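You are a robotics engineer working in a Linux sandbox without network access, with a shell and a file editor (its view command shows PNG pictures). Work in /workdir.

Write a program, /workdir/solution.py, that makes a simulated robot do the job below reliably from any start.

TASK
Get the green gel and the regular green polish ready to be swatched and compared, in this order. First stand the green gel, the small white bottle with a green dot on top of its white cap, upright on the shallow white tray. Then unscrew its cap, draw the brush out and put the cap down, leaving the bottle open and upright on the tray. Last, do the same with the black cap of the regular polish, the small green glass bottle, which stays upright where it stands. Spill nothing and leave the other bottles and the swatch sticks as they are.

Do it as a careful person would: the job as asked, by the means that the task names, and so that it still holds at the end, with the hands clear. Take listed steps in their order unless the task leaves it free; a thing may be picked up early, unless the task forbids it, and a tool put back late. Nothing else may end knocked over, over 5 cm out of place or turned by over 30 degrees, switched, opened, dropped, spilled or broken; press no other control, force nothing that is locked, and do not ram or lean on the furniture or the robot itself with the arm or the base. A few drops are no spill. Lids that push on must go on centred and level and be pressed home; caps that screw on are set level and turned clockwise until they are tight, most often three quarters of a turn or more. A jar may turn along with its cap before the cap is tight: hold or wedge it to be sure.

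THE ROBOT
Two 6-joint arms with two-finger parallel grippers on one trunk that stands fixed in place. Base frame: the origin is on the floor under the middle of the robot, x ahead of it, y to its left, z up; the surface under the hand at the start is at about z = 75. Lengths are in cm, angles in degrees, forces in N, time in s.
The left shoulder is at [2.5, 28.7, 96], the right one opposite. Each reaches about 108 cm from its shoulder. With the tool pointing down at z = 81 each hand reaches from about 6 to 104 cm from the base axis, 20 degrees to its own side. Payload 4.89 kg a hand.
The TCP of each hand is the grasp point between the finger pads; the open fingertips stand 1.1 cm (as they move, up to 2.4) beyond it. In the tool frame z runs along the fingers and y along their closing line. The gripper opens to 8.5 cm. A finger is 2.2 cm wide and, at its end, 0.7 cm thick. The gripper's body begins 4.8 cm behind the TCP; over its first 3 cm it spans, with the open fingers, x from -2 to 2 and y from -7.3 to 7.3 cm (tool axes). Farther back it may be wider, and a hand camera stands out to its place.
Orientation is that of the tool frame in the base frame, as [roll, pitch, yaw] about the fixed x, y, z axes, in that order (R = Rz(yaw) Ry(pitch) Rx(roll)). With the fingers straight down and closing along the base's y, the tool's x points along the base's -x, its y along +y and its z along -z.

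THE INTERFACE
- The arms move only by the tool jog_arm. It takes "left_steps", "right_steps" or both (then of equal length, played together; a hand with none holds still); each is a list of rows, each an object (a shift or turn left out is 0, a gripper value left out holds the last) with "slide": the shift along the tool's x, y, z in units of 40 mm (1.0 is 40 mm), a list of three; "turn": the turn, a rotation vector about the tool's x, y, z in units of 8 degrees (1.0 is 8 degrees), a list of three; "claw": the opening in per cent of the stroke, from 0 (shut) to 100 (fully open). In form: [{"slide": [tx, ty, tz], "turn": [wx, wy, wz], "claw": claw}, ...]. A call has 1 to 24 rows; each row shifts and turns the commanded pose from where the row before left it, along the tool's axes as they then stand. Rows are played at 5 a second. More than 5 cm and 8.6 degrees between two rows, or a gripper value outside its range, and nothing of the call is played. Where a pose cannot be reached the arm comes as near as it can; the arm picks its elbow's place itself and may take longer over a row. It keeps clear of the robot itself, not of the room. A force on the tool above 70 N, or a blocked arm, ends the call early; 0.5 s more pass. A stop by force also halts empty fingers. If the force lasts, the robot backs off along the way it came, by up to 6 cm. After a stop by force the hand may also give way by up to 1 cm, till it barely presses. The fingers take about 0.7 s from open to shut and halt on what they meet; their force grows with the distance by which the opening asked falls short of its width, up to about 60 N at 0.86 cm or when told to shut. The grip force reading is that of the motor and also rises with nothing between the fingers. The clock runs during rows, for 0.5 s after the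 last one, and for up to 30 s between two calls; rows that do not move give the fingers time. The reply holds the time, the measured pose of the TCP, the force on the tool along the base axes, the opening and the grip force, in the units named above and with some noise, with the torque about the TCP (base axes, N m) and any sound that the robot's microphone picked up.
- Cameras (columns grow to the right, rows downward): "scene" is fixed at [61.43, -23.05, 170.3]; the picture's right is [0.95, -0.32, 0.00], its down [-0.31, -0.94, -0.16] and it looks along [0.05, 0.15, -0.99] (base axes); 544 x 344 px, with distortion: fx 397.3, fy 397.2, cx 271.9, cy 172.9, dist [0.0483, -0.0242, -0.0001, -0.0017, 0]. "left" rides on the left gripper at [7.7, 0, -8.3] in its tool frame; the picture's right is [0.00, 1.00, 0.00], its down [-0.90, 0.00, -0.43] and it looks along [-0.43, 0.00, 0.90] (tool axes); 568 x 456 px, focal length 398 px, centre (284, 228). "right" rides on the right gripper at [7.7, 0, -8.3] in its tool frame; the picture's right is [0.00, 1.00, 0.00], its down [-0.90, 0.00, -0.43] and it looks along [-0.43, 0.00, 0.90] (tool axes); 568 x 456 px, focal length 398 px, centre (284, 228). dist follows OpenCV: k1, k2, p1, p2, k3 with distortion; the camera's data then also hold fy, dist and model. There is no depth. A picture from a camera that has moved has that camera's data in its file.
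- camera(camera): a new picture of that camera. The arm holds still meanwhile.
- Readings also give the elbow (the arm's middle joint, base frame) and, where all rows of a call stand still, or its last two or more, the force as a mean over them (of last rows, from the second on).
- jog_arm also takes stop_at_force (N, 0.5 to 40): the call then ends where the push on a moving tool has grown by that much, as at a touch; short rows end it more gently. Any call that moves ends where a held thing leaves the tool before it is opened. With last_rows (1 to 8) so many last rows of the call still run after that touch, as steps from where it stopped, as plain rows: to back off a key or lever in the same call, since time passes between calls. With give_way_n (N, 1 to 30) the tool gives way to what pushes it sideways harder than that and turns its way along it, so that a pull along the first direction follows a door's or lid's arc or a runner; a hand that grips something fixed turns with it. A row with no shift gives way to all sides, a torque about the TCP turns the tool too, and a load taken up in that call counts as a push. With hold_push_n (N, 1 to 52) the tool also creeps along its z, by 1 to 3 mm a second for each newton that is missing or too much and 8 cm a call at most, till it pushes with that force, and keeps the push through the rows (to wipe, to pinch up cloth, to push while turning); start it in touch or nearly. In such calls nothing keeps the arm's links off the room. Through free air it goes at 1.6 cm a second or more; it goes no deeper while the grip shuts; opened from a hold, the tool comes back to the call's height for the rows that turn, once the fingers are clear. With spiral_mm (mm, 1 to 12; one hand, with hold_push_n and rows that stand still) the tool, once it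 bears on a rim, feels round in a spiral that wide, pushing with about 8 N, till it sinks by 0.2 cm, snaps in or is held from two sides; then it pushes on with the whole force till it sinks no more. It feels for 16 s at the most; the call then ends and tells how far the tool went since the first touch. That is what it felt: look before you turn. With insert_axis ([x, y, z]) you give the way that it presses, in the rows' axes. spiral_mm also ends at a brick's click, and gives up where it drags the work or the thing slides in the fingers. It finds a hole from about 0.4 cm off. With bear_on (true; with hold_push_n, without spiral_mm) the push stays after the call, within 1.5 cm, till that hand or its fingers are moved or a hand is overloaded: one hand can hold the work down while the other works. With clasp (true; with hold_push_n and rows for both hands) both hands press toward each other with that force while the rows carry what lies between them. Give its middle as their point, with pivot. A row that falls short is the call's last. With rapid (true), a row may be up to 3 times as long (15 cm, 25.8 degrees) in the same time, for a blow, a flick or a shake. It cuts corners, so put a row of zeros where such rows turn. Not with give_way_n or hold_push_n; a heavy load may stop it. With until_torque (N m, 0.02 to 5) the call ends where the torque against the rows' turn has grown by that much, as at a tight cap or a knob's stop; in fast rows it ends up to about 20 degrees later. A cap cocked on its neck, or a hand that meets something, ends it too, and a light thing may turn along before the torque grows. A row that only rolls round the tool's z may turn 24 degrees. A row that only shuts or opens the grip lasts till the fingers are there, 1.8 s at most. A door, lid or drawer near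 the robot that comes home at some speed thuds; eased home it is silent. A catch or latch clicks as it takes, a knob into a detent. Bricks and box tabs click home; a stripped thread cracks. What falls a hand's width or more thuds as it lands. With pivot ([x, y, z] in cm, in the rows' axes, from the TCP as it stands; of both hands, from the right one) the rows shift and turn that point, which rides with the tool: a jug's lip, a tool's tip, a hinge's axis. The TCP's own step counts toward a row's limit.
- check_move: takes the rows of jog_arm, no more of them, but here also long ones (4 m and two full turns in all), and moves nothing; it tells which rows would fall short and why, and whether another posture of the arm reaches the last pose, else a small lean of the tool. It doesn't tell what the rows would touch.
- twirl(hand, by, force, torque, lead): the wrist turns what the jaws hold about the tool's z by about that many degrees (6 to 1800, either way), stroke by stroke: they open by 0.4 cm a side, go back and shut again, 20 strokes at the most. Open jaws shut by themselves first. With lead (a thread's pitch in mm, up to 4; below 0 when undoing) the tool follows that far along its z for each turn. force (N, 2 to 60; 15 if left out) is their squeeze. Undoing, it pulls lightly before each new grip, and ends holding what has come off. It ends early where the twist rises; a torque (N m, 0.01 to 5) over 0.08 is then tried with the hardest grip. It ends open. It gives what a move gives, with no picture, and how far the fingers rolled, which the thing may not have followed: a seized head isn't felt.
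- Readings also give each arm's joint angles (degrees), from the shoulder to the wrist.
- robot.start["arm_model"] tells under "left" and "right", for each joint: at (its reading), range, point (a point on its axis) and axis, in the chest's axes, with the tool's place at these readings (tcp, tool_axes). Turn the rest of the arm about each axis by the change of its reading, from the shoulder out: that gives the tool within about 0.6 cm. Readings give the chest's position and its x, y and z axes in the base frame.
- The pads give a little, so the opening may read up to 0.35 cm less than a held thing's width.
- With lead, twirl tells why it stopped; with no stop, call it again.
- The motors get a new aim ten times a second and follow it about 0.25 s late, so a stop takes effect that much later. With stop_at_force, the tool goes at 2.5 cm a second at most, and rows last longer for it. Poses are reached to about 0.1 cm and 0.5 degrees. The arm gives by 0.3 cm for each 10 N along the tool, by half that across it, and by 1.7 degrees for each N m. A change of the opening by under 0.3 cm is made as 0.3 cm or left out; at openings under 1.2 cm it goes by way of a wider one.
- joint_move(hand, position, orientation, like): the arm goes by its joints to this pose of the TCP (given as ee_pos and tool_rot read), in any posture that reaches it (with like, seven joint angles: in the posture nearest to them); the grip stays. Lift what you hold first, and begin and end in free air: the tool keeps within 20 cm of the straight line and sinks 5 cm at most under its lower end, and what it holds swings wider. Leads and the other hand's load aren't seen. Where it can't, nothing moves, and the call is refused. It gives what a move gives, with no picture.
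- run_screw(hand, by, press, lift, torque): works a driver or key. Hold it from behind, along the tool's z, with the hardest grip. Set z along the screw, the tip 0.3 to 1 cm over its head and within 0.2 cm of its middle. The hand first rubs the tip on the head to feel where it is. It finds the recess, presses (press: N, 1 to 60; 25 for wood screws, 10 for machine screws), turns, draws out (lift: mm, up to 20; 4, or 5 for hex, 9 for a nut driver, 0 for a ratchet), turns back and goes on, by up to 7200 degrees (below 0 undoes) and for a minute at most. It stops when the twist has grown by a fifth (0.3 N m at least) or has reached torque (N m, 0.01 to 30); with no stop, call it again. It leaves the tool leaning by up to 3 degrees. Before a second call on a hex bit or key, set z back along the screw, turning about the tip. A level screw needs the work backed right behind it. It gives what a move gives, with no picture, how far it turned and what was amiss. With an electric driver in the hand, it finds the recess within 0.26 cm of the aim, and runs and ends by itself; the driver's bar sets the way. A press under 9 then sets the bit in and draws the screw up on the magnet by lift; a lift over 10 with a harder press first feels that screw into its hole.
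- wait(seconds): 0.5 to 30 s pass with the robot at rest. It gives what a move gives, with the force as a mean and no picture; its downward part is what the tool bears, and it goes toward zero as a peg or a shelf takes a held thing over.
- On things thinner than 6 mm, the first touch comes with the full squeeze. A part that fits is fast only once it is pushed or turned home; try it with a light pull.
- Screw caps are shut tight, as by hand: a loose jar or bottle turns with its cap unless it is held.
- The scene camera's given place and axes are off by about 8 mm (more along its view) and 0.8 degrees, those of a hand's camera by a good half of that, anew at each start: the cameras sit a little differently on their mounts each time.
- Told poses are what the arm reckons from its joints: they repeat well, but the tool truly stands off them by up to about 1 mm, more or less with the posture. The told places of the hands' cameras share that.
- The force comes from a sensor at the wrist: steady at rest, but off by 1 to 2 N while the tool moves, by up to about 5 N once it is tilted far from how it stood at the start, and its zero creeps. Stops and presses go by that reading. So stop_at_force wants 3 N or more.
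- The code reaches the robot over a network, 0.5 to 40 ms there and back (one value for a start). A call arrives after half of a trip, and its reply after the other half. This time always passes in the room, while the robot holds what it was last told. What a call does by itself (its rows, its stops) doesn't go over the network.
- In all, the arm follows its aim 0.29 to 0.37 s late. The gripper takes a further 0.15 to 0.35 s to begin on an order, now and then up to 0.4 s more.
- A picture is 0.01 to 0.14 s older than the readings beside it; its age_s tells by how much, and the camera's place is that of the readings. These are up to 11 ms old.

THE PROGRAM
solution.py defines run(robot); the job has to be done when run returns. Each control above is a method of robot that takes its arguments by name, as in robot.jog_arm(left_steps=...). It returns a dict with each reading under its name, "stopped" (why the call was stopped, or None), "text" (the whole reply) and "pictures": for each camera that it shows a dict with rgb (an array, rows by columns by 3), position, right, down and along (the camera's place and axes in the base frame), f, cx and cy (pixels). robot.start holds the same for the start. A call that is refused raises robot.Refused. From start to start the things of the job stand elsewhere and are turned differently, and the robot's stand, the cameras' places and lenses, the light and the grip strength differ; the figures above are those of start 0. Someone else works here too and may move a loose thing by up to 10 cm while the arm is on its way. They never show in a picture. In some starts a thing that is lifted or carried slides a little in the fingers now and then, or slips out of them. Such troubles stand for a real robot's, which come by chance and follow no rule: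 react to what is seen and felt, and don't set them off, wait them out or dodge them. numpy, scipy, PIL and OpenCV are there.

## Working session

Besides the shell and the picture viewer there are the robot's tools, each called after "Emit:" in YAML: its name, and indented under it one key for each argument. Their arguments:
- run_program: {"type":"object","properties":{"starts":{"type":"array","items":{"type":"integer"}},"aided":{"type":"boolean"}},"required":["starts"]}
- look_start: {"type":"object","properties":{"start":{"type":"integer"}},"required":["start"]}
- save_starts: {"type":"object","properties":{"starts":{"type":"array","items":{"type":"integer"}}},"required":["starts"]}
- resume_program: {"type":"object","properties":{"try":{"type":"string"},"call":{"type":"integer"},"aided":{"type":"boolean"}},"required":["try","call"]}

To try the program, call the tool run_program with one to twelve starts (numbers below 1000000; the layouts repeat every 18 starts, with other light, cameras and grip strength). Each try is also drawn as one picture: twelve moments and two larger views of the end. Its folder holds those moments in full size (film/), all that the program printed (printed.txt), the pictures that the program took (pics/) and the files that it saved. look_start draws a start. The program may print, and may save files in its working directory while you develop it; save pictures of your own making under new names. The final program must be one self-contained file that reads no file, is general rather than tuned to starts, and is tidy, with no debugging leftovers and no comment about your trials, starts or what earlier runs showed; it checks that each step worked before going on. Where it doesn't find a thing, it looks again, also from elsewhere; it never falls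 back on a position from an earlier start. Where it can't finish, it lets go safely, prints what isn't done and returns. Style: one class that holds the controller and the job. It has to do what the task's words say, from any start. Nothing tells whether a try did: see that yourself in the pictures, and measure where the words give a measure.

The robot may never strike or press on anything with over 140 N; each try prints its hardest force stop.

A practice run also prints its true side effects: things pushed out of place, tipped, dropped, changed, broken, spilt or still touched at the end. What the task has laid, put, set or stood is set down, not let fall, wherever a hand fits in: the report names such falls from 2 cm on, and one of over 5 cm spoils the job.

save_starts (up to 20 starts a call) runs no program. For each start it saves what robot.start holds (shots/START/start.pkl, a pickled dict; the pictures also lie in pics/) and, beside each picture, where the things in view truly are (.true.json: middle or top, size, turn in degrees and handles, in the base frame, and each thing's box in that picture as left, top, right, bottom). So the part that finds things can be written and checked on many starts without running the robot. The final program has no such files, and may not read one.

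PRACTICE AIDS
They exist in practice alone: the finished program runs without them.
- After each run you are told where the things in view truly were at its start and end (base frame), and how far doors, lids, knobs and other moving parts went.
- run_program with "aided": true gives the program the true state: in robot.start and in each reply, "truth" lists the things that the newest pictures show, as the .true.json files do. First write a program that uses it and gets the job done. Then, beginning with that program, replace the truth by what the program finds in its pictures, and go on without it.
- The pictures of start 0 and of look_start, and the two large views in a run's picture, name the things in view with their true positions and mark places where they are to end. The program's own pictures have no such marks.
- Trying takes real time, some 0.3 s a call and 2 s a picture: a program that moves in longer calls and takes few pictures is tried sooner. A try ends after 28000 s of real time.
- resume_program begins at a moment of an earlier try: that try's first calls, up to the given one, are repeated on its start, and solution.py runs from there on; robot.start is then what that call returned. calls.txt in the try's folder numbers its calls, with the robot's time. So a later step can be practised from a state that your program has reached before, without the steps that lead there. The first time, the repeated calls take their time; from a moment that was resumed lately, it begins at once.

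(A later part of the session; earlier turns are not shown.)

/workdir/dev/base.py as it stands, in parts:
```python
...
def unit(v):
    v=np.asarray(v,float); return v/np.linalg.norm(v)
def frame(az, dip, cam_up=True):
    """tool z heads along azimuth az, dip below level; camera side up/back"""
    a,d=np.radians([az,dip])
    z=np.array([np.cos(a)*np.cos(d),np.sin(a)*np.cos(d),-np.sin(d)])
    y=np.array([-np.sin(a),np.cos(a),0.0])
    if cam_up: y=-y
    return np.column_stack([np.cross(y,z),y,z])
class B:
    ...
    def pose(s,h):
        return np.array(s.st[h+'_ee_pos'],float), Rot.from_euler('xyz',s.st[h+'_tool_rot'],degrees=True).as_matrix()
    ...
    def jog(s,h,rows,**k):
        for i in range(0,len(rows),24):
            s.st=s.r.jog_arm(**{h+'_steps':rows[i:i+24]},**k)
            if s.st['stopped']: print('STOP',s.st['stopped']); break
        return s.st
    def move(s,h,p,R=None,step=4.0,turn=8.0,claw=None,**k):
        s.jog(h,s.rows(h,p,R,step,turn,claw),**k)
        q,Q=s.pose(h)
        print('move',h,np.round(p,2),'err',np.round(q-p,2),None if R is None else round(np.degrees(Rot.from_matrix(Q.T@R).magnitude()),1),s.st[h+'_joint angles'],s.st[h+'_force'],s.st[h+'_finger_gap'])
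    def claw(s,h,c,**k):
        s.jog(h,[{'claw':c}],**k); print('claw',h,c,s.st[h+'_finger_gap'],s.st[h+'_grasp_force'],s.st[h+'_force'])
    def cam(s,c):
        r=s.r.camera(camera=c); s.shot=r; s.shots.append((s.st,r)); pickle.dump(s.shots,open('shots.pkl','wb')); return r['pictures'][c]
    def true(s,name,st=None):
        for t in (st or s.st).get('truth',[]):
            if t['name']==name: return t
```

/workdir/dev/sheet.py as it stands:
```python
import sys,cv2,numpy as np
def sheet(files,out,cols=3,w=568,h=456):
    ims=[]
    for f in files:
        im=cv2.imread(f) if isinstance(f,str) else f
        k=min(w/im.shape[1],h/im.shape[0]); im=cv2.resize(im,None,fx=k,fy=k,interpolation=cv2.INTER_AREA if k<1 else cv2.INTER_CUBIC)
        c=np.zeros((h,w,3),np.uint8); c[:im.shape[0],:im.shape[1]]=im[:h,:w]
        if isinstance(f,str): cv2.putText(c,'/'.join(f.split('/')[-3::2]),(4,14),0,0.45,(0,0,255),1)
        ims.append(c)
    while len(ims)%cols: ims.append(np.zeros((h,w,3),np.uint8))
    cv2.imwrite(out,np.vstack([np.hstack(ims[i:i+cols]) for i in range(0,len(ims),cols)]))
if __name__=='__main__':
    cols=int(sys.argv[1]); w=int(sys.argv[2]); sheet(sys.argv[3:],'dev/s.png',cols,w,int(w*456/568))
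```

View /workdir/dev/s.png

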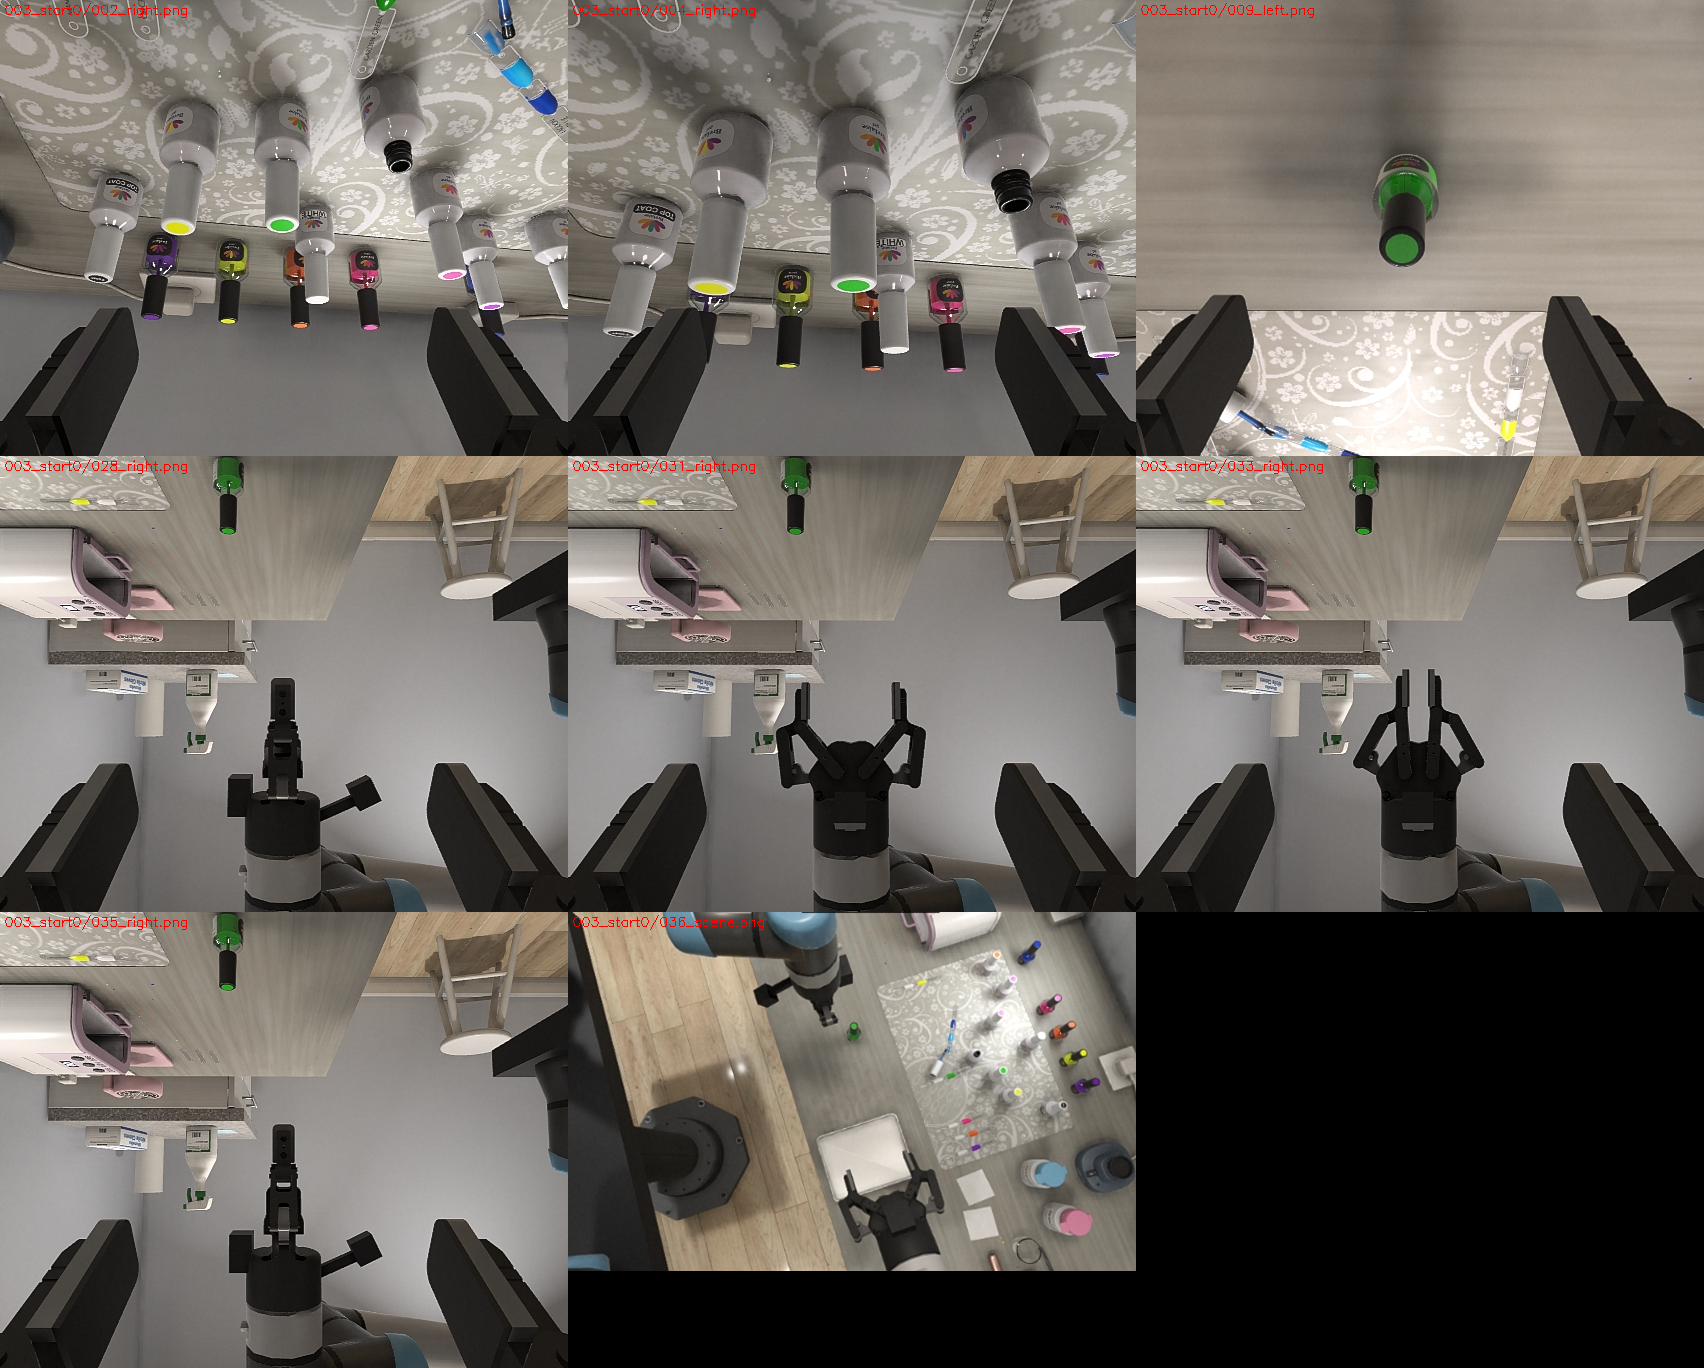

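```bash
cd /workdir; cat > dev/m.py <<'E'
import pickle,numpy as np,cv2
from scipy.spatial.transform import Rotation as Rot
S=pickle.load(open('runs/003_start0/shots.pkl','rb'))
def rect(pic,o,u,v,ur,vr,k):
    U,V=np.meshgrid(np.arange(ur[0],ur[1],1/k),np.arange(vr[1],vr[0],-1/k))
    P=o+U[...,None]*u+V[...,None]*v-pic['position']
    x=P@pic['right']/(P@pic['along'])*pic['f']+pic['cx']; y=P@pic['down']/(P@pic['along'])*pic['f']+pic['cy']
    im=cv2.remap(pic['rgb'][...,::-1].copy(),x.astype('f4'),y.astype('f4'),cv2.INTER_CUBIC)
    im=(255*(im/255.)**0.7).astype(np.uint8)
    for a in range(int(np.ceil(ur[0])),int(ur[1])+1):
        X=int((a-ur[0])*k); 
        for b in range(int(np.ceil(vr[0])),int(vr[1])+1):
            Y=int((vr[1]-b)*k); cv2.circle(im,(X,Y),1,(0,0,255),-1)
            if a==int(np.ceil(ur[0])): cv2.putText(im,str(b),(2,Y+4),0,0.4,(0,255,255))
        if a%2==0: cv2.putText(im,str(a),(X-5,12),0,0.4,(0,255,255))
    return im
out=[]
for i,ax in ((3,0),(4,1),(5,1),(6,0)):
    st,r=S[i]; pic=r['pictures']['right']; p=np.array(st['left_ee_pos']); R=Rot.from_euler('xyz',st['left_tool_rot'],degrees=True).as_matrix()
    out.append(rect(pic,p,R[:,ax],R[:,2],(-9,11),(-20,4),21))
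a=np.hstack(out)
out=[]
for i,c,o in ((0,'right',[98.1,-14.6,75.1]),(1,'right',[98.1,-14.6,75.1]),(1,'right',[95.4,-8.9,75.1]),(3,'right',[71,5,75.])):
    pic=S[i][1]['pictures'][c]; o=np.array(o); d=o-pic['position']; u=np.array([-d[1],d[0],0]); u/=np.linalg.norm(u)
    out.append(rect(pic,o,u,np.array([0,0,1.]),(-3.5,3.5),(-2,9),60))
cv2.imwrite('dev/s.png',np.vstack([a,np.hstack(out)]))
E
python3 dev/m.py
```

```text
(no output)
```

View /workdir/dev/s.png

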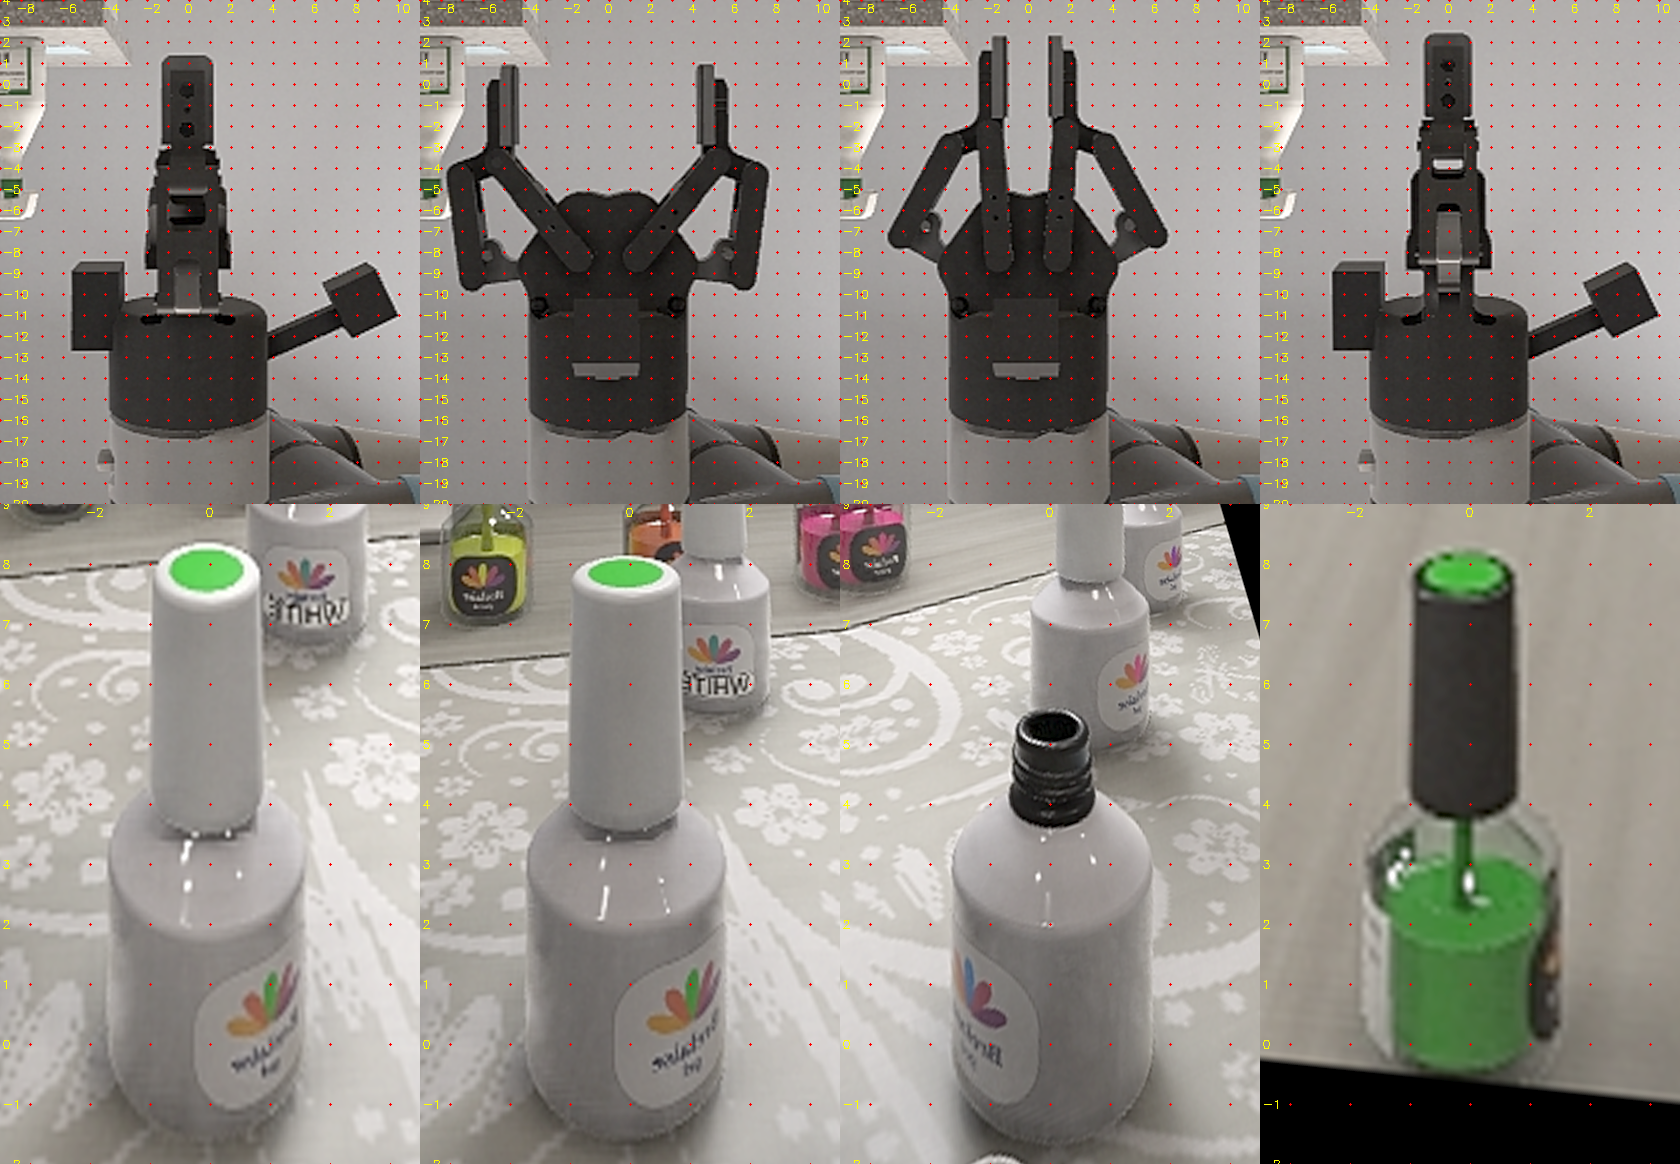

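```bash
cd /workdir; cat dev/base.py > solution.py; cat >> solution.py <<'E'
def brief(r):
    print('   ',[l for l in r['text'].split('\n') if not any(k in l for k in ('chest','elbow'))])
def run(robot):
    b=B(robot)
    pol=np.array(b.true('green polish bottle')['centre']); pol[2]=75
    az=-70
    R=frame(az,26); g=pol+[0,0,2.0]-1.1*R[:,2]
    h=unit([R[0,2],R[1,2],0])
    b.move('left',g-8*h+[0,0,8],R,claw=70)
    b.cam('left')
    b.move('left',g-6*h+[0,0,1],R)
    b.cam('left')
    b.move('left',g,R,step=1.5,stop_at_force=8)
    b.claw('left',0)
    brief(b.st)
    b.cam('left')
    T=frame(az+180,90,True)
    print('top x',T[:,0])
    b.move('right',pol+[0,0,16],T,claw=45)
    b.cam('right')
    b.move('right',pol+[0,0,7.6],T,step=1.5,stop_at_force=8)
    brief(b.st)
    b.cam('left'); b.cam('scene');b.cam('right')
    for a in (30,45,60,75,-30,-45,-60,-75):
        print(a,robot.check_move(right_steps=[{'turn':[0,0,a/8]}])['text'])
    b.st=robot.twirl(hand='right',by=-60,force=30,lead=-2.5); brief(b.st)
    b.cam('left'); print([(t['name'],t['centre'],t.get('yaw')) for t in b.shot['truth']])
E
```

```text
(no output)
```

Emit:
run_program:
  starts: [0]
  aided: true

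```text
start 0: the program ran to its end; ended at 36 s after 23 calls; force stops 0; side effects: polish green is still touched; picture: runs/004_start0/film.png
truly, at the start (base frame, cm): green gel bottle middle [98.1, -14.6, 77.7], turned -117.0 degrees; white swatch tray middle [64.6, -22.6, 75.6], turned 179.0 degrees; green polish bottle middle [71.0, 5.0, 77.6], turned -90.0 degrees; brush cap middle [71.0, 5.0, 79.2], turned -90.0 degrees; lint-free wipe middle [83.9, -44.1, 75.0], its own corners [[81.1, -40.6, 75.0], [80.5, -46.8, 75.1], [86.7, -47.6, 75.0], [87.3, -41.5, 75.1]], 100% lying open; lint-free wipe middle [85.6, -36.6, 75.0], its own corners [[82.2, -33.7, 75.0], [82.8, -39.9, 75.0], [89.0, -39.5, 75.0], [88.4, -33.3, 75.0]], 100% lying open; drill switch middle [83.5, -55.9, 77.3], slid to 0.0 (shut 0.0, open 0.7); nail drill middle [83.5, -57.0, 76.0], turned -90.0 degrees; purple swatch stick middle [87.6, -28.5, 75.3], turned -178.0 degrees; cleanser dispenser lid middle [98.2, -37.5, 85.0], turned to 0.0 degrees (shut 0.0, open 125.0); yellow swatch stick middle [89.5, 12.6, 75.3], turned 179.0 degrees; orange swatch stick middle [88.2, -25.3, 75.3], turned 178.0 degrees
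truly, at the end (base frame, cm): green gel bottle middle [98.1, -14.6, 77.7], turned -117.0 degrees; white swatch tray middle [64.6, -22.6, 75.6], turned 179.0 degrees; green polish bottle middle [71.1, 5.0, 77.6], turned -90.0 degrees; brush cap middle [71.1, 5.0, 79.3], turned -29.0 degrees; yellow swatch stick middle [89.5, 12.6, 75.3], turned 179.0 degrees; brush cap middle [87.8, -7.4, 76.0], turned -47.0 degrees; blue swatch stick middle [93.6, -0.8, 75.3], turned -119.0 degrees; green swatch stick middle [88.1, -11.3, 75.3], turned -177.0 degrees; blue gel bottle middle [95.4, -8.9, 77.7], turned -4.0 degrees; flowered work mat middle [95.8, -8.0, 75.1], turned -90.0 degrees; brush cap middle [102.5, -2.5, 79.3], turned -102.0 degrees; pink swatch stick middle [87.8, -22.2, 75.3], turned -179.0 degrees; pink gel bottle middle [102.5, -2.5, 77.7], turned -102.0 degrees; brush cap middle [98.1, -14.6, 79.3], turned -117.0 degrees; orange swatch stick middle [88.2, -25.3, 75.3], turned 178.0 degrees; brush cap middle [106.5, 10.5, 79.3], turned -102.0 degrees
truly, parts that move: drill switch slides from 0 (shut) to 7 (open) mm: 0 at the start, 0 to 0 on the way, 0 at the end; cleanser dispenser lid turns from 0 (shut) to 125 (open) degrees: 0 at the start, 0 to 0 on the way, 0 at the end; curing lamp tray slides from 0 (shut) to 125 (open) mm: 0 at the start, 0 to 0 on the way, 0 at the end
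right [71.  5. 91.] err [-0.05  0.03  0.1 ] 0.4 [26.2, 46.9, 0.0, 57.5, 104.5, 89.8, 95.9] [0.0, -0.4, 0.1] 3.81
move right [71.   5.  82.6] err [ 0.08  0.   -0.1 ] 0.4 [26.3, 51.7, 0.0, 61.8, 113.2, 90.1, 96.5] [-0.4, 0.2, 0.3] 3.81
    ['time: 19.8', 'left_ee_pos: [70.66, 5.99, 77.48]', 'left_tool_rot: [179.9, -64.0, -70.0]', 'left_force: [-2.2, -2.3, -1.7]', 'left_moment: [0.01, -0.17, 0.37]', 'left_finger_gap: 3.23', 'left_grasp_force: 58.5', 'left_joint angles: [2.1, 57.8, 0.0, 101.4, 196.8, 33.6, 132.8]', 'right_ee_pos: [71.08, 5.0, 82.5]', 'right_tool_rot: [-179.7, 0.2, 109.8]', 'right_force: [-0.4, 0.2, 0.3]', 'right_moment: [-0.04, -0.06, 0.02]', 'right_finger_gap: 3.81', 'right_grasp_force: 0.0', 'right_joint angles: [26.3, 51.7, 0.0, 61.8, 113.2, 90.1, 96.5]', "right joints allow a turn about the tool's z of: [70.0, -270.0]"]
30 every row is in reach
45 every row is in reach
60 every row is in reach
75 every row is in reach
-30 every row is in reach
-45 every row is in reach
-60 every row is in reach
-75 every row is in reach
    ['time: 36.2', 'left_ee_pos: [70.67, 5.98, 77.48]', 'left_tool_rot: [179.9, -64.0, -70.0]', 'left_force: [-1.5, -2.5, -1.6]', 'left_mean force: [-1.41, -2.52, -1.59]', 'left_moment: [0.02, -0.14, 0.31]', 'left_finger_gap: 3.23', 'left_grasp_force: 58.7', 'left_joint angles: [2.1, 57.8, 0.0, 101.4, 196.8, 33.6, 132.8]', 'right_ee_pos: [71.08, 5.0, 82.55]', 'right_tool_rot: [-179.7, 0.2, 169.1]', 'right_force: [0.0, -0.4, -0.2]', 'right_mean force: [0.09, -0.01, 0.04]', 'right_moment: [0.06, 0.02, 0.01]', 'right_finger_gap: 2.79', 'right_grasp_force: 0.1', 'right_joint angles: [26.3, 51.5, 0.0, 62.1, 113.5, 90.3, 37.3]', 'fingers rolled: -60.0', 'strokes: 2']
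[('green gel bottle', [98.1, -14.6, 77.7], -117.0), ('white swatch tray', [64.6, -22.6, 75.6], 179.0), ('green polish bottle', [71.1, 5.0, 77.6], -90.0), ('brush cap', [71.1, 5.0, 79.3], -29.0), ('yellow swatch stick', [89.5, 12.6, 75.3], 179.0), ('brush cap', [87.8, -7.4, 76.0], -47.0), ('blue swatch stick', [93.6, -0.8, 75.3], -119.0), ('green swatch stick', [88.1, -11.3, 75.3], -177.0), ('blue gel bottle', [95.4, -8.9, 77.7], -4.0), ('flowered work mat', [95.8, -8.0, 75.1], -90.0), ('brush cap', [102.5, -2.5, 79.3], -102.0), ('pink swatch stick', [87.8, -22.2, 75.3], -179.0), ('pink gel bottle', [102.5, -2.5, 77.7], -102.0), ('brush cap', [98.1, -14.6, 79.3], -117.0), ('orange swatch stick', [88.2, -25.3, 75.3], 178.0), ('brush cap', [106.5, 10.5, 79.3], -102.0)]
```

```bash
cd /workdir; d=$(ls -d runs/* | tail -1); cat $d/printed.txt; cat $d/calls.txt | tr '\n' ';'; python3 dev/sheet.py 4 426 $(ls $d/pics/*.png | grep -v 000_)
```

```text
move left [67.93 13.45 85.48] err [-0.02  0.07  0.03] 0.2 [-5.7, 42.4, 0.0, 113.9, 183.6, 29.4, 120.5] [-1.8, -3.2, -1.8] 5.92
move left [68.61 11.57 78.48] err [ 0.   -0.09 -0.01] 0.2 [-3.5, 53.2, 0.0, 109.3, 192.6, 30.3, 123.9] [-1.0, -2.4, -1.5] 5.92
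move left [70.66  5.93 77.48] err [ 0.01  0.06 -0.  ] 0.2 [2.1, 57.8, 0.0, 101.4, 196.8, 33.6, 132.7] [-1.9, -2.2, -1.4] 5.92
claw left 0 3.23 58.2 [-1.6, -2.3, -1.6]
    ['time: 10.5', 'left_ee_pos: [70.67, 6.0, 77.48]', 'left_tool_rot: [179.9, -64.0, -70.0]', 'left_force: [-1.6, -2.3, -1.6]', 'left_mean force: [-1.71, -2.3, -1.57]', 'left_moment: [0.01, -0.14, 0.32]', 'left_finger_gap: 3.23', 'left_grasp_force: 58.2', 'left_joint angles: [2.1, 57.8, 0.0, 101.4, 196.8, 33.5, 132.8]', 'right_ee_pos: [61.72, -38.93, 109.05]', 'right_tool_rot: [-179.9, 0.0, 180.0]', 'right_force: [0.0, 0.1, -0.2]', 'right_mean force: [-0.03, 0.06, -0.12]', 'right_moment: [0.0, 0.02, 0.01]', 'right_finger_gap: 8.53', 'right_grasp_force: 0.2', 'right_joint angles: [-10.7, 7.1, 0.0, 90.1, 97.2, 90.1, -10.7]', "left joints allow a turn about the tool's z of: [300.0, -40.0]"]
top x [-3.42020143e-01  9.39692621e-01  6.12323400e-17]
move right [71.  5. 91.] err [-0.05  0.03  0.1 ] 0.4 [26.2, 46.9, 0.0, 57.5, 104.5, 89.8, 95.9] [0.0, -0.4, 0.1] 3.81
move right [71.   5.  82.6] err [ 0.08  0.   -0.1 ] 0.4 [26.3, 51.7, 0.0, 61.8, 113.2, 90.1, 96.5] [-0.4, 0.2, 0.3] 3.81
    ['time: 19.8', 'left_ee_pos: [70.66, 5.99, 77.48]', 'left_tool_rot: [179.9, -64.0, -70.0]', 'left_force: [-2.2, -2.3, -1.7]', 'left_moment: [0.01, -0.17, 0.37]', 'left_finger_gap: 3.23', 'left_grasp_force: 58.5', 'left_joint angles: [2.1, 57.8, 0.0, 101.4, 196.8, 33.6, 132.8]', 'right_ee_pos: [71.08, 5.0, 82.5]', 'right_tool_rot: [-179.7, 0.2, 109.8]', 'right_force: [-0.4, 0.2, 0.3]', 'right_moment: [-0.04, -0.06, 0.02]', 'right_finger_gap: 3.81', 'right_grasp_force: 0.0', 'right_joint angles: [26.3, 51.7, 0.0, 61.8, 113.2, 90.1, 96.5]', "right joints allow a turn about the tool's z of: [70.0, -270.0]"]
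30 every row is in reach
45 every row is in reach
60 every row is in reach
75 every row is in reach
-30 every row is in reach
-45 every row is in reach
-60 every row is in reach
-75 every row is in reach
    ['time: 36.2', 'left_ee_pos: [70.67, 5.98, 77.48]', 'left_tool_rot: [179.9, -64.0, -70.0]', 'left_force: [-1.5, -2.5, -1.6]', 'left_mean force: [-1.41, -2.52, -1.59]', 'left_moment: [0.02, -0.14, 0.31]', 'left_finger_gap: 3.23', 'left_grasp_force: 58.7', 'left_joint angles: [2.1, 57.8, 0.0, 101.4, 196.8, 33.6, 132.8]', 'right_ee_pos: [71.08, 5.0, 82.55]', 'right_tool_rot: [-179.7, 0.2, 169.1]', 'right_force: [0.0, -0.4, -0.2]', 'right_mean force: [0.09, -0.01, 0.04]', 'right_moment: [0.06, 0.02, 0.01]', 'right_finger_gap: 2.79', 'right_grasp_force: 0.1', 'right_joint angles: [26.3, 51.5, 0.0, 62.1, 113.5, 90.3, 37.3]', 'fingers rolled: -60.0', 'strokes: 2']
[('green gel bottle', [98.1, -14.6, 77.7], -117.0), ('white swatch tray', [64.6, -22.6, 75.6], 179.0), ('green polish bottle', [71.1, 5.0, 77.6], -90.0), ('brush cap', [71.1, 5.0, 79.3], -29.0), ('yellow swatch stick', [89.5, 12.6, 75.3], 179.0), ('brush cap', [87.8, -7.4, 76.0], -47.0), ('blue swatch stick', [93.6, -0.8, 75.3], -119.0), ('green swatch stick', [88.1, -11.3, 75.3], -177.0), ('blue gel bottle', [95.4, -8.9, 77.7], -4.0), ('flowered work mat', [95.8, -8.0, 75.1], -90.0), ('brush cap', [102.5, -2.5, 79.3], -102.0), ('pink swatch stick', [87.8, -22.2, 75.3], -179.0), ('pink gel bottle', [102.5, -2.5, 77.7], -102.0), ('brush cap', [98.1, -14.6, 79.3], -117.0), ('orange swatch stick', [88.2, -25.3, 75.3], 178.0), ('brush cap', [106.5, 10.5, 79.3], -102.0)]
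1 4.0 s jog_arm;2 4.0 s camera;3 5.1 s jog_arm;4 5.2 s camera;5 8.3 s jog_arm;6 10.5 s jog_arm;7 10.5 s camera;8 14.7 s jog_arm;9 14.8 s camera;10 19.8 s jog_arm;11 19.9 s camera;12 19.9 s camera;13 20.0 s camera;14 20.0 s check_move;15 20.1 s check_move;16 20.1 s check_move;17 20.1 s check_move;18 20.2 s check_move;19 20.2 s check_move;20 20.3 s check_move;21 20.3 s check_move;22 36.2 s twirl;23 36.3 s camera;
```

View /workdir/dev/s.png

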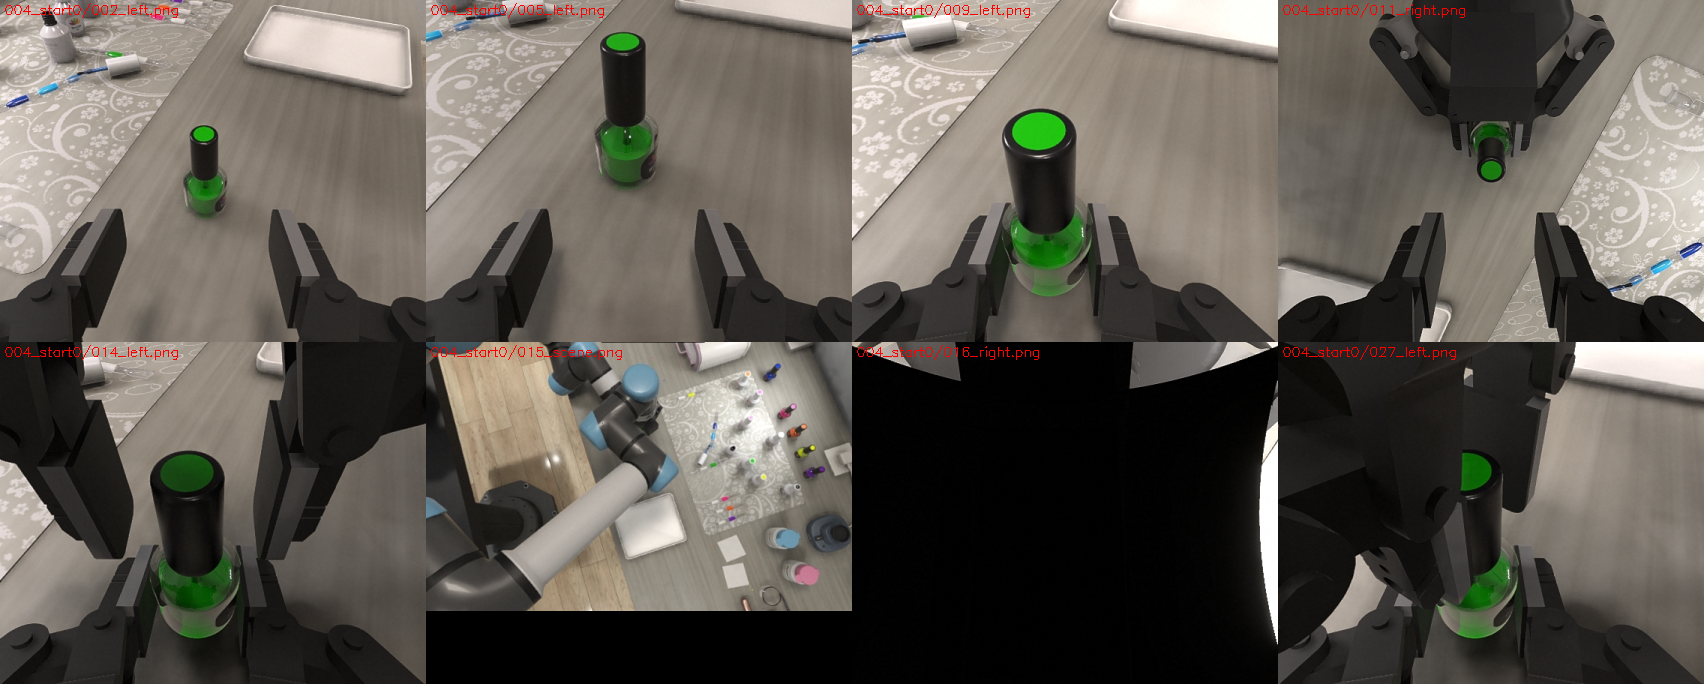

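```bash
cd /workdir; cat dev/base.py > solution.py; cat >> solution.py <<'E'
def show(b,tag):
    s=b.st
    caps=[(t['centre'],t.get('yaw')) for t in s.get('truth',[]) if t['name']=='brush cap' and abs(t['centre'][0]-71)<3]
    print(tag,s['time'],s['stopped'],s['right_ee_pos'],s['right_tool_rot'][2],'F',s['right_force'],s.get('right_mean force'),'M',s['right_moment'][2],s['right_finger_gap'],s['right_grasp_force'],'L',s['left_force'],caps,[k for k in s if 'sound' in k or 'hear' in k])
def run(robot):
    b=B(robot)
    b.st=robot.wait(seconds=0.5)
    b.cam('left')
    b.jog('right',[{'turn':[0,0,45/3/8]}]*3)
    for k in range(9):
        b.jog('right',[{'claw':0}]); show(b,'shut')
        if k==0:
            for i in range(4): b.jog('right',[{'turn':[0,0,-3/8]}]); show(b,' t')
            b.jog('right',[{'turn':[0,0,-78/8/8],'slide':[0,0,-0.05/8/4]}]*8)
        else:
            b.jog('right',[{'turn':[0,0,-90/8/8],'slide':[0,0,-0.06/8/4]}]*8)
        show(b,'turned')
        f0=b.st['right_force'][2]
        p,R=b.pose('right')
        b.jog('right',[{'slide':[0,0,-0.3/4]},{},{},{}]); show(b,'pull')
        if b.st['right_force'][2]>-2.5 and k>0:
            b.jog('right',[{'slide':[0,0,-0.5/4]},{},{},{}]); show(b,'pull2')
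            if b.st['right_force'][2]>-2.5: break
            b.jog('right',[{'slide':[0,0,0.5/4]}])
        b.jog('right',[{'slide':[0,0,0.3/4]},{'claw':35}]+[{'turn':[0,0,90/5/8]}]*5)
    b.jog('right',[{'turn':[0,0,45/6/8]}]*6)
    b.cam('left')
    b.jog('right',[{'slide':[0,0,-1/4]}]*3); show(b,'up'); b.cam('left')
    b.jog('right',[{'slide':[0,0,-1/4]}]*3); show(b,'up'); b.cam('left'); b.cam('right')
E
```

```text
(no output)
```

Emit:
resume_program:
  try: "runs/004_start0"
  call: 10
  aided: true

```text
start 0: the program ran to its end; ended at 77 s after 38 calls; force stops 0; side effects: polish green is still touched; polish green/cap is still touched; picture: runs/005_start0/film.png
truly, at the start (base frame, cm): green gel bottle middle [98.1, -14.6, 77.7], turned -117.0 degrees; white swatch tray middle [64.6, -22.6, 75.6], turned 179.0 degrees; green polish bottle middle [71.0, 5.0, 77.6], turned -90.0 degrees; brush cap middle [71.0, 5.0, 79.2], turned -90.0 degrees; lint-free wipe middle [83.9, -44.1, 75.0], its own corners [[81.1, -40.6, 75.0], [80.5, -46.8, 75.1], [86.7, -47.6, 75.0], [87.3, -41.5, 75.1]], 100% lying open; lint-free wipe middle [85.6, -36.6, 75.0], its own corners [[82.2, -33.7, 75.0], [82.8, -39.9, 75.0], [89.0, -39.5, 75.0], [88.4, -33.3, 75.0]], 100% lying open; drill switch middle [83.5, -55.9, 77.3], slid to 0.0 (shut 0.0, open 0.7); nail drill middle [83.5, -57.0, 76.0], turned -90.0 degrees; purple swatch stick middle [87.6, -28.5, 75.3], turned -178.0 degrees; cleanser dispenser lid middle [98.2, -37.5, 85.0], turned to 0.0 degrees (shut 0.0, open 125.0); yellow swatch stick middle [89.5, 12.6, 75.3], turned 179.0 degrees; orange swatch stick middle [88.2, -25.3, 75.3], turned 178.0 degrees
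truly, at the end (base frame, cm): green gel bottle middle [98.1, -14.6, 77.7], turned -117.0 degrees; white swatch tray middle [64.6, -22.6, 75.6], turned 179.0 degrees; green polish bottle middle [71.1, 5.0, 77.6], turned -90.0 degrees; brush cap middle [71.0, 5.0, 86.3], turned 46.0 degrees; yellow swatch stick middle [89.5, 12.6, 75.3], turned 179.0 degrees; brush cap middle [87.8, -7.4, 76.0], turned -47.0 degrees; blue swatch stick middle [93.6, -0.8, 75.3], turned -119.0 degrees; green swatch stick middle [88.1, -11.3, 75.3], turned -177.0 degrees; flowered work mat middle [95.8, -8.0, 75.1], turned -90.0 degrees; blue gel bottle middle [95.4, -8.9, 77.7], turned -4.0 degrees; pink swatch stick middle [87.8, -22.2, 75.3], turned -179.0 degrees; pink gel bottle middle [102.5, -2.5, 77.7], turned -102.0 degrees; brush cap middle [102.5, -2.5, 79.3], turned -102.0 degrees; brush cap middle [98.1, -14.6, 79.3], turned -117.0 degrees; orange swatch stick middle [88.2, -25.3, 75.3], turned 178.0 degrees; orange gel bottle middle [106.5, 10.5, 77.7], turned -102.0 degrees
truly, parts that move: drill switch slides from 0 (shut) to 7 (open) mm: 0 at the start, 0 to 0 on the way, 0 at the end; cleanser dispenser lid turns from 0 (shut) to 125 (open) degrees: 0 at the start, 0 to 0 on the way, 0 at the end; curing lamp tray slides from 0 (shut) to 125 (open) mm: 0 at the start, 0 to 0 on the way, 0 at the end
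59.7 L [-1.1, -2.8, -1.6] [([71.1, 5.0, 79.3], 0.0)] []
turned 37.6 None [71.06, 5.0, 82.63] 154.8 F [-0.5, -0.1, -0.1] None M 0.01 1.84 59.7 L [-1.2, -2.9, -1.6] [([71.1, 5.0, 79.4], 90.0)] []
pull 39.1 None [71.05, 5.03, 82.78] 154.7 F [-0.3, 0.0, -5.1] [-0.19, 0.23, -4.64] M 0.0 1.84 60.1 L [-1.3, -2.6, 2.0] [([71.1, 5.0, 79.5], 90.0)] []
shut 43.1 None [71.05, 4.98, 82.68] 64.7 F [-0.6, 0.8, -0.2] [-0.52, 0.37, 0.0] M 0.01 1.84 59.3 L [-1.1, -2.5, -1.5] [([71.1, 5.0, 79.4], 90.0)] []
turned 45.4 None [71.09, 4.97, 82.72] 154.9 F [0.4, 0.3, -0.2] None M -0.02 1.84 60.0 L [-1.8, -2.4, -1.8] [([71.1, 5.0, 79.4], -180.0)] []
pull 46.9 None [71.08, 4.95, 82.89] 154.8 F [2.2, -0.1, -5.6] [2.06, 0.16, -4.84] M -0.01 1.84 59.9 L [-3.9, -2.7, 2.8] [([71.1, 5.0, 79.6], -180.0)] []
shut 51.0 None [71.04, 4.98, 82.77] 64.8 F [1.6, -0.7, 0.3] [0.79, -0.54, 0.16] M 0.01 1.84 59.8 L [-2.6, -2.6, 0.1] [([71.1, 5.0, 79.4], -180.0)] []
turned 53.3 None [71.07, 4.99, 82.83] 154.8 F [2.4, -0.5, 0.0] None M -0.01 1.84 59.7 L [-3.0, -2.5, 0.3] [([71.1, 5.0, 79.5], -90.0)] []
pull 54.8 None [71.1, 4.98, 82.94] 154.7 F [1.1, -0.1, -6.0] [1.53, 0.12, -5.4] M 0.03 1.84 59.3 L [-2.9, -2.6, 3.3] [([71.1, 5.0, 79.6], -90.0)] []
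shut 59.2 None [71.08, 5.01, 82.88] 64.7 F [0.7, -0.2, 0.3] [0.3, -0.01, -0.16] M 0.02 1.84 60.0 L [-1.9, -2.0, 0.0] [([71.1, 5.0, 79.5], -90.0)] []
turned 61.5 None [71.07, 4.98, 82.95] 154.9 F [0.1, 0.3, -0.3] None M -0.01 1.84 59.5 L [-1.7, -2.0, -0.1] [([71.1, 5.0, 79.6], 0.0)] []
pull 63.0 None [71.1, 4.99, 83.06] 154.8 F [0.5, 0.2, -5.9] [0.6, 0.07, -5.21] M 0.0 1.84 59.8 L [-1.9, -2.3, 3.2] [([71.1, 5.0, 79.7], 0.0)] []
shut 67.0 None [71.05, 4.95, 82.97] 64.7 F [1.4, -1.2, 0.3] [0.83, -0.66, 0.0] M 0.02 1.84 60.2 L [-2.4, -2.1, 0.4] [([71.1, 5.0, 79.6], 0.0)] []
turned 69.3 None [71.04, 4.94, 83.03] 155.1 F [3.3, -0.4, 0.8] None M 0.01 1.84 59.8 L [-4.2, -2.7, 0.7] [([71.0, 5.0, 79.6], 91.0)] []
pull 70.8 None [71.04, 4.95, 83.3] 154.8 F [-0.2, -0.1, -0.6] [0.27, -0.26, -0.46] M 0.01 1.84 60.3 L [-2.4, -2.1, 0.3] [([71.0, 5.0, 79.9], 90.0)] []
pull2 72.3 None [71.04, 4.97, 83.8] 154.8 F [0.0, 0.5, -0.8] [-0.17, 0.3, -0.6] M 0.02 1.84 59.6 L [-2.3, -1.8, 0.0] [([71.0, 5.0, 80.3], 90.0)] []
up 75.6 None [71.01, 4.97, 86.76] 109.9 F [-0.3, -0.2, -0.5] None M 0.0 1.84 59.5 L [-1.7, -1.9, 0.3] [([71.0, 5.0, 83.3], 46.0)] []
up 77.0 None [70.99, 4.99, 89.79] 109.9 F [0.0, -0.1, -0.5] None M 0.0 1.84 59.8 L [-1.8, -1.9, 0.3] [([71.0, 5.0, 86.3], 46.0)] []
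```

```bash
cd /workdir; d=$(ls -d runs/* | tail -1); cat $d/printed.txt;  python3 dev/sheet.py 4 426 $(ls $d/pics/*.png | tail -4)
```

```text
shut 23.7 None [71.05, 4.99, 82.49] 64.7 F [-0.8, 0.4, 0.4] [-0.3, 0.17, 0.31] M 0.04 1.84 59.7 L [-1.4, -2.4, -1.8] [([71.1, 5.0, 79.2], -90.0)] []
 t 24.6 None [71.06, 4.99, 82.49] 67.4 F [-0.2, 0.2, 0.4] None M -0.27 1.84 60.0 L [-1.8, -2.7, -2.2] [([71.1, 5.0, 79.2], -87.0)] []
 t 25.6 None [71.06, 4.99, 82.5] 70.4 F [0.0, 0.0, 0.4] None M -0.26 1.84 59.3 L [-2.1, -2.9, -1.8] [([71.1, 5.0, 79.2], -84.0)] []
 t 26.5 None [71.06, 5.0, 82.5] 73.2 F [-0.1, 0.3, 0.3] None M -0.25 1.84 59.5 L [-1.9, -2.9, -2.2] [([71.1, 5.0, 79.2], -81.0)] []
 t 27.4 None [71.06, 5.0, 82.5] 76.5 F [-0.1, 0.3, 0.3] None M -0.19 1.84 60.3 L [-1.9, -2.7, -2.0] [([71.1, 5.0, 79.2], -78.0)] []
turned 29.7 None [71.05, 5.0, 82.56] 154.6 F [-0.1, 0.1, -0.1] None M -0.01 1.84 59.4 L [-1.6, -2.3, -1.6] [([71.1, 5.0, 79.3], 0.0)] []
pull 31.2 None [71.02, 4.99, 82.7] 154.5 F [0.4, 0.5, -5.4] [0.46, 0.27, -4.77] M 0.01 1.84 59.7 L [-1.9, -2.8, 2.3] [([71.1, 5.0, 79.5], 0.0)] []
shut 35.2 None [71.06, 4.99, 82.58] 64.8 F [-0.6, 0.2, 0.3] [-0.18, 0.08, 0.23] M -0.01 1.84 59.7 L [-1.1, -2.8, -1.6] [([71.1, 5.0, 79.3], 0.0)] []
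turned 37.6 None [71.06, 5.0, 82.63] 154.8 F [-0.5, -0.1, -0.1] None M 0.01 1.84 59.7 L [-1.2, -2.9, -1.6] [([71.1, 5.0, 79.4], 90.0)] []
pull 39.1 None [71.05, 5.03, 82.78] 154.7 F [-0.3, 0.0, -5.1] [-0.19, 0.23, -4.64] M 0.0 1.84 60.1 L [-1.3, -2.6, 2.0] [([71.1, 5.0, 79.5], 90.0)] []
shut 43.1 None [71.05, 4.98, 82.68] 64.7 F [-0.6, 0.8, -0.2] [-0.52, 0.37, 0.0] M 0.01 1.84 59.3 L [-1.1, -2.5, -1.5] [([71.1, 5.0, 79.4], 90.0)] []
turned 45.4 None [71.09, 4.97, 82.72] 154.9 F [0.4, 0.3, -0.2] None M -0.02 1.84 60.0 L [-1.8, -2.4, -1.8] [([71.1, 5.0, 79.4], -180.0)] []
pull 46.9 None [71.08, 4.95, 82.89] 154.8 F [2.2, -0.1, -5.6] [2.06, 0.16, -4.84] M -0.01 1.84 59.9 L [-3.9, -2.7, 2.8] [([71.1, 5.0, 79.6], -180.0)] []
shut 51.0 None [71.04, 4.98, 82.77] 64.8 F [1.6, -0.7, 0.3] [0.79, -0.54, 0.16] M 0.01 1.84 59.8 L [-2.6, -2.6, 0.1] [([71.1, 5.0, 79.4], -180.0)] []
turned 53.3 None [71.07, 4.99, 82.83] 154.8 F [2.4, -0.5, 0.0] None M -0.01 1.84 59.7 L [-3.0, -2.5, 0.3] [([71.1, 5.0, 79.5], -90.0)] []
pull 54.8 None [71.1, 4.98, 82.94] 154.7 F [1.1, -0.1, -6.0] [1.53, 0.12, -5.4] M 0.03 1.84 59.3 L [-2.9, -2.6, 3.3] [([71.1, 5.0, 79.6], -90.0)] []
shut 59.2 None [71.08, 5.01, 82.88] 64.7 F [0.7, -0.2, 0.3] [0.3, -0.01, -0.16] M 0.02 1.84 60.0 L [-1.9, -2.0, 0.0] [([71.1, 5.0, 79.5], -90.0)] []
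turned 61.5 None [71.07, 4.98, 82.95] 154.9 F [0.1, 0.3, -0.3] None M -0.01 1.84 59.5 L [-1.7, -2.0, -0.1] [([71.1, 5.0, 79.6], 0.0)] []
pull 63.0 None [71.1, 4.99, 83.06] 154.8 F [0.5, 0.2, -5.9] [0.6, 0.07, -5.21] M 0.0 1.84 59.8 L [-1.9, -2.3, 3.2] [([71.1, 5.0, 79.7], 0.0)] []
shut 67.0 None [71.05, 4.95, 82.97] 64.7 F [1.4, -1.2, 0.3] [0.83, -0.66, 0.0] M 0.02 1.84 60.2 L [-2.4, -2.1, 0.4] [([71.1, 5.0, 79.6], 0.0)] []
turned 69.3 None [71.04, 4.94, 83.03] 155.1 F [3.3, -0.4, 0.8] None M 0.01 1.84 59.8 L [-4.2, -2.7, 0.7] [([71.0, 5.0, 79.6], 91.0)] []
pull 70.8 None [71.04, 4.95, 83.3] 154.8 F [-0.2, -0.1, -0.6] [0.27, -0.26, -0.46] M 0.01 1.84 60.3 L [-2.4, -2.1, 0.3] [([71.0, 5.0, 79.9], 90.0)] []
pull2 72.3 None [71.04, 4.97, 83.8] 154.8 F [0.0, 0.5, -0.8] [-0.17, 0.3, -0.6] M 0.02 1.84 59.6 L [-2.3, -1.8, 0.0] [([71.0, 5.0, 80.3], 90.0)] []
up 75.6 None [71.01, 4.97, 86.76] 109.9 F [-0.3, -0.2, -0.5] None M 0.0 1.84 59.5 L [-1.7, -1.9, 0.3] [([71.0, 5.0, 83.3], 46.0)] []
up 77.0 None [70.99, 4.99, 89.79] 109.9 F [0.0, -0.1, -0.5] None M 0.0 1.84 59.8 L [-1.8, -1.9, 0.3] [([71.0, 5.0, 86.3], 46.0)] []
```

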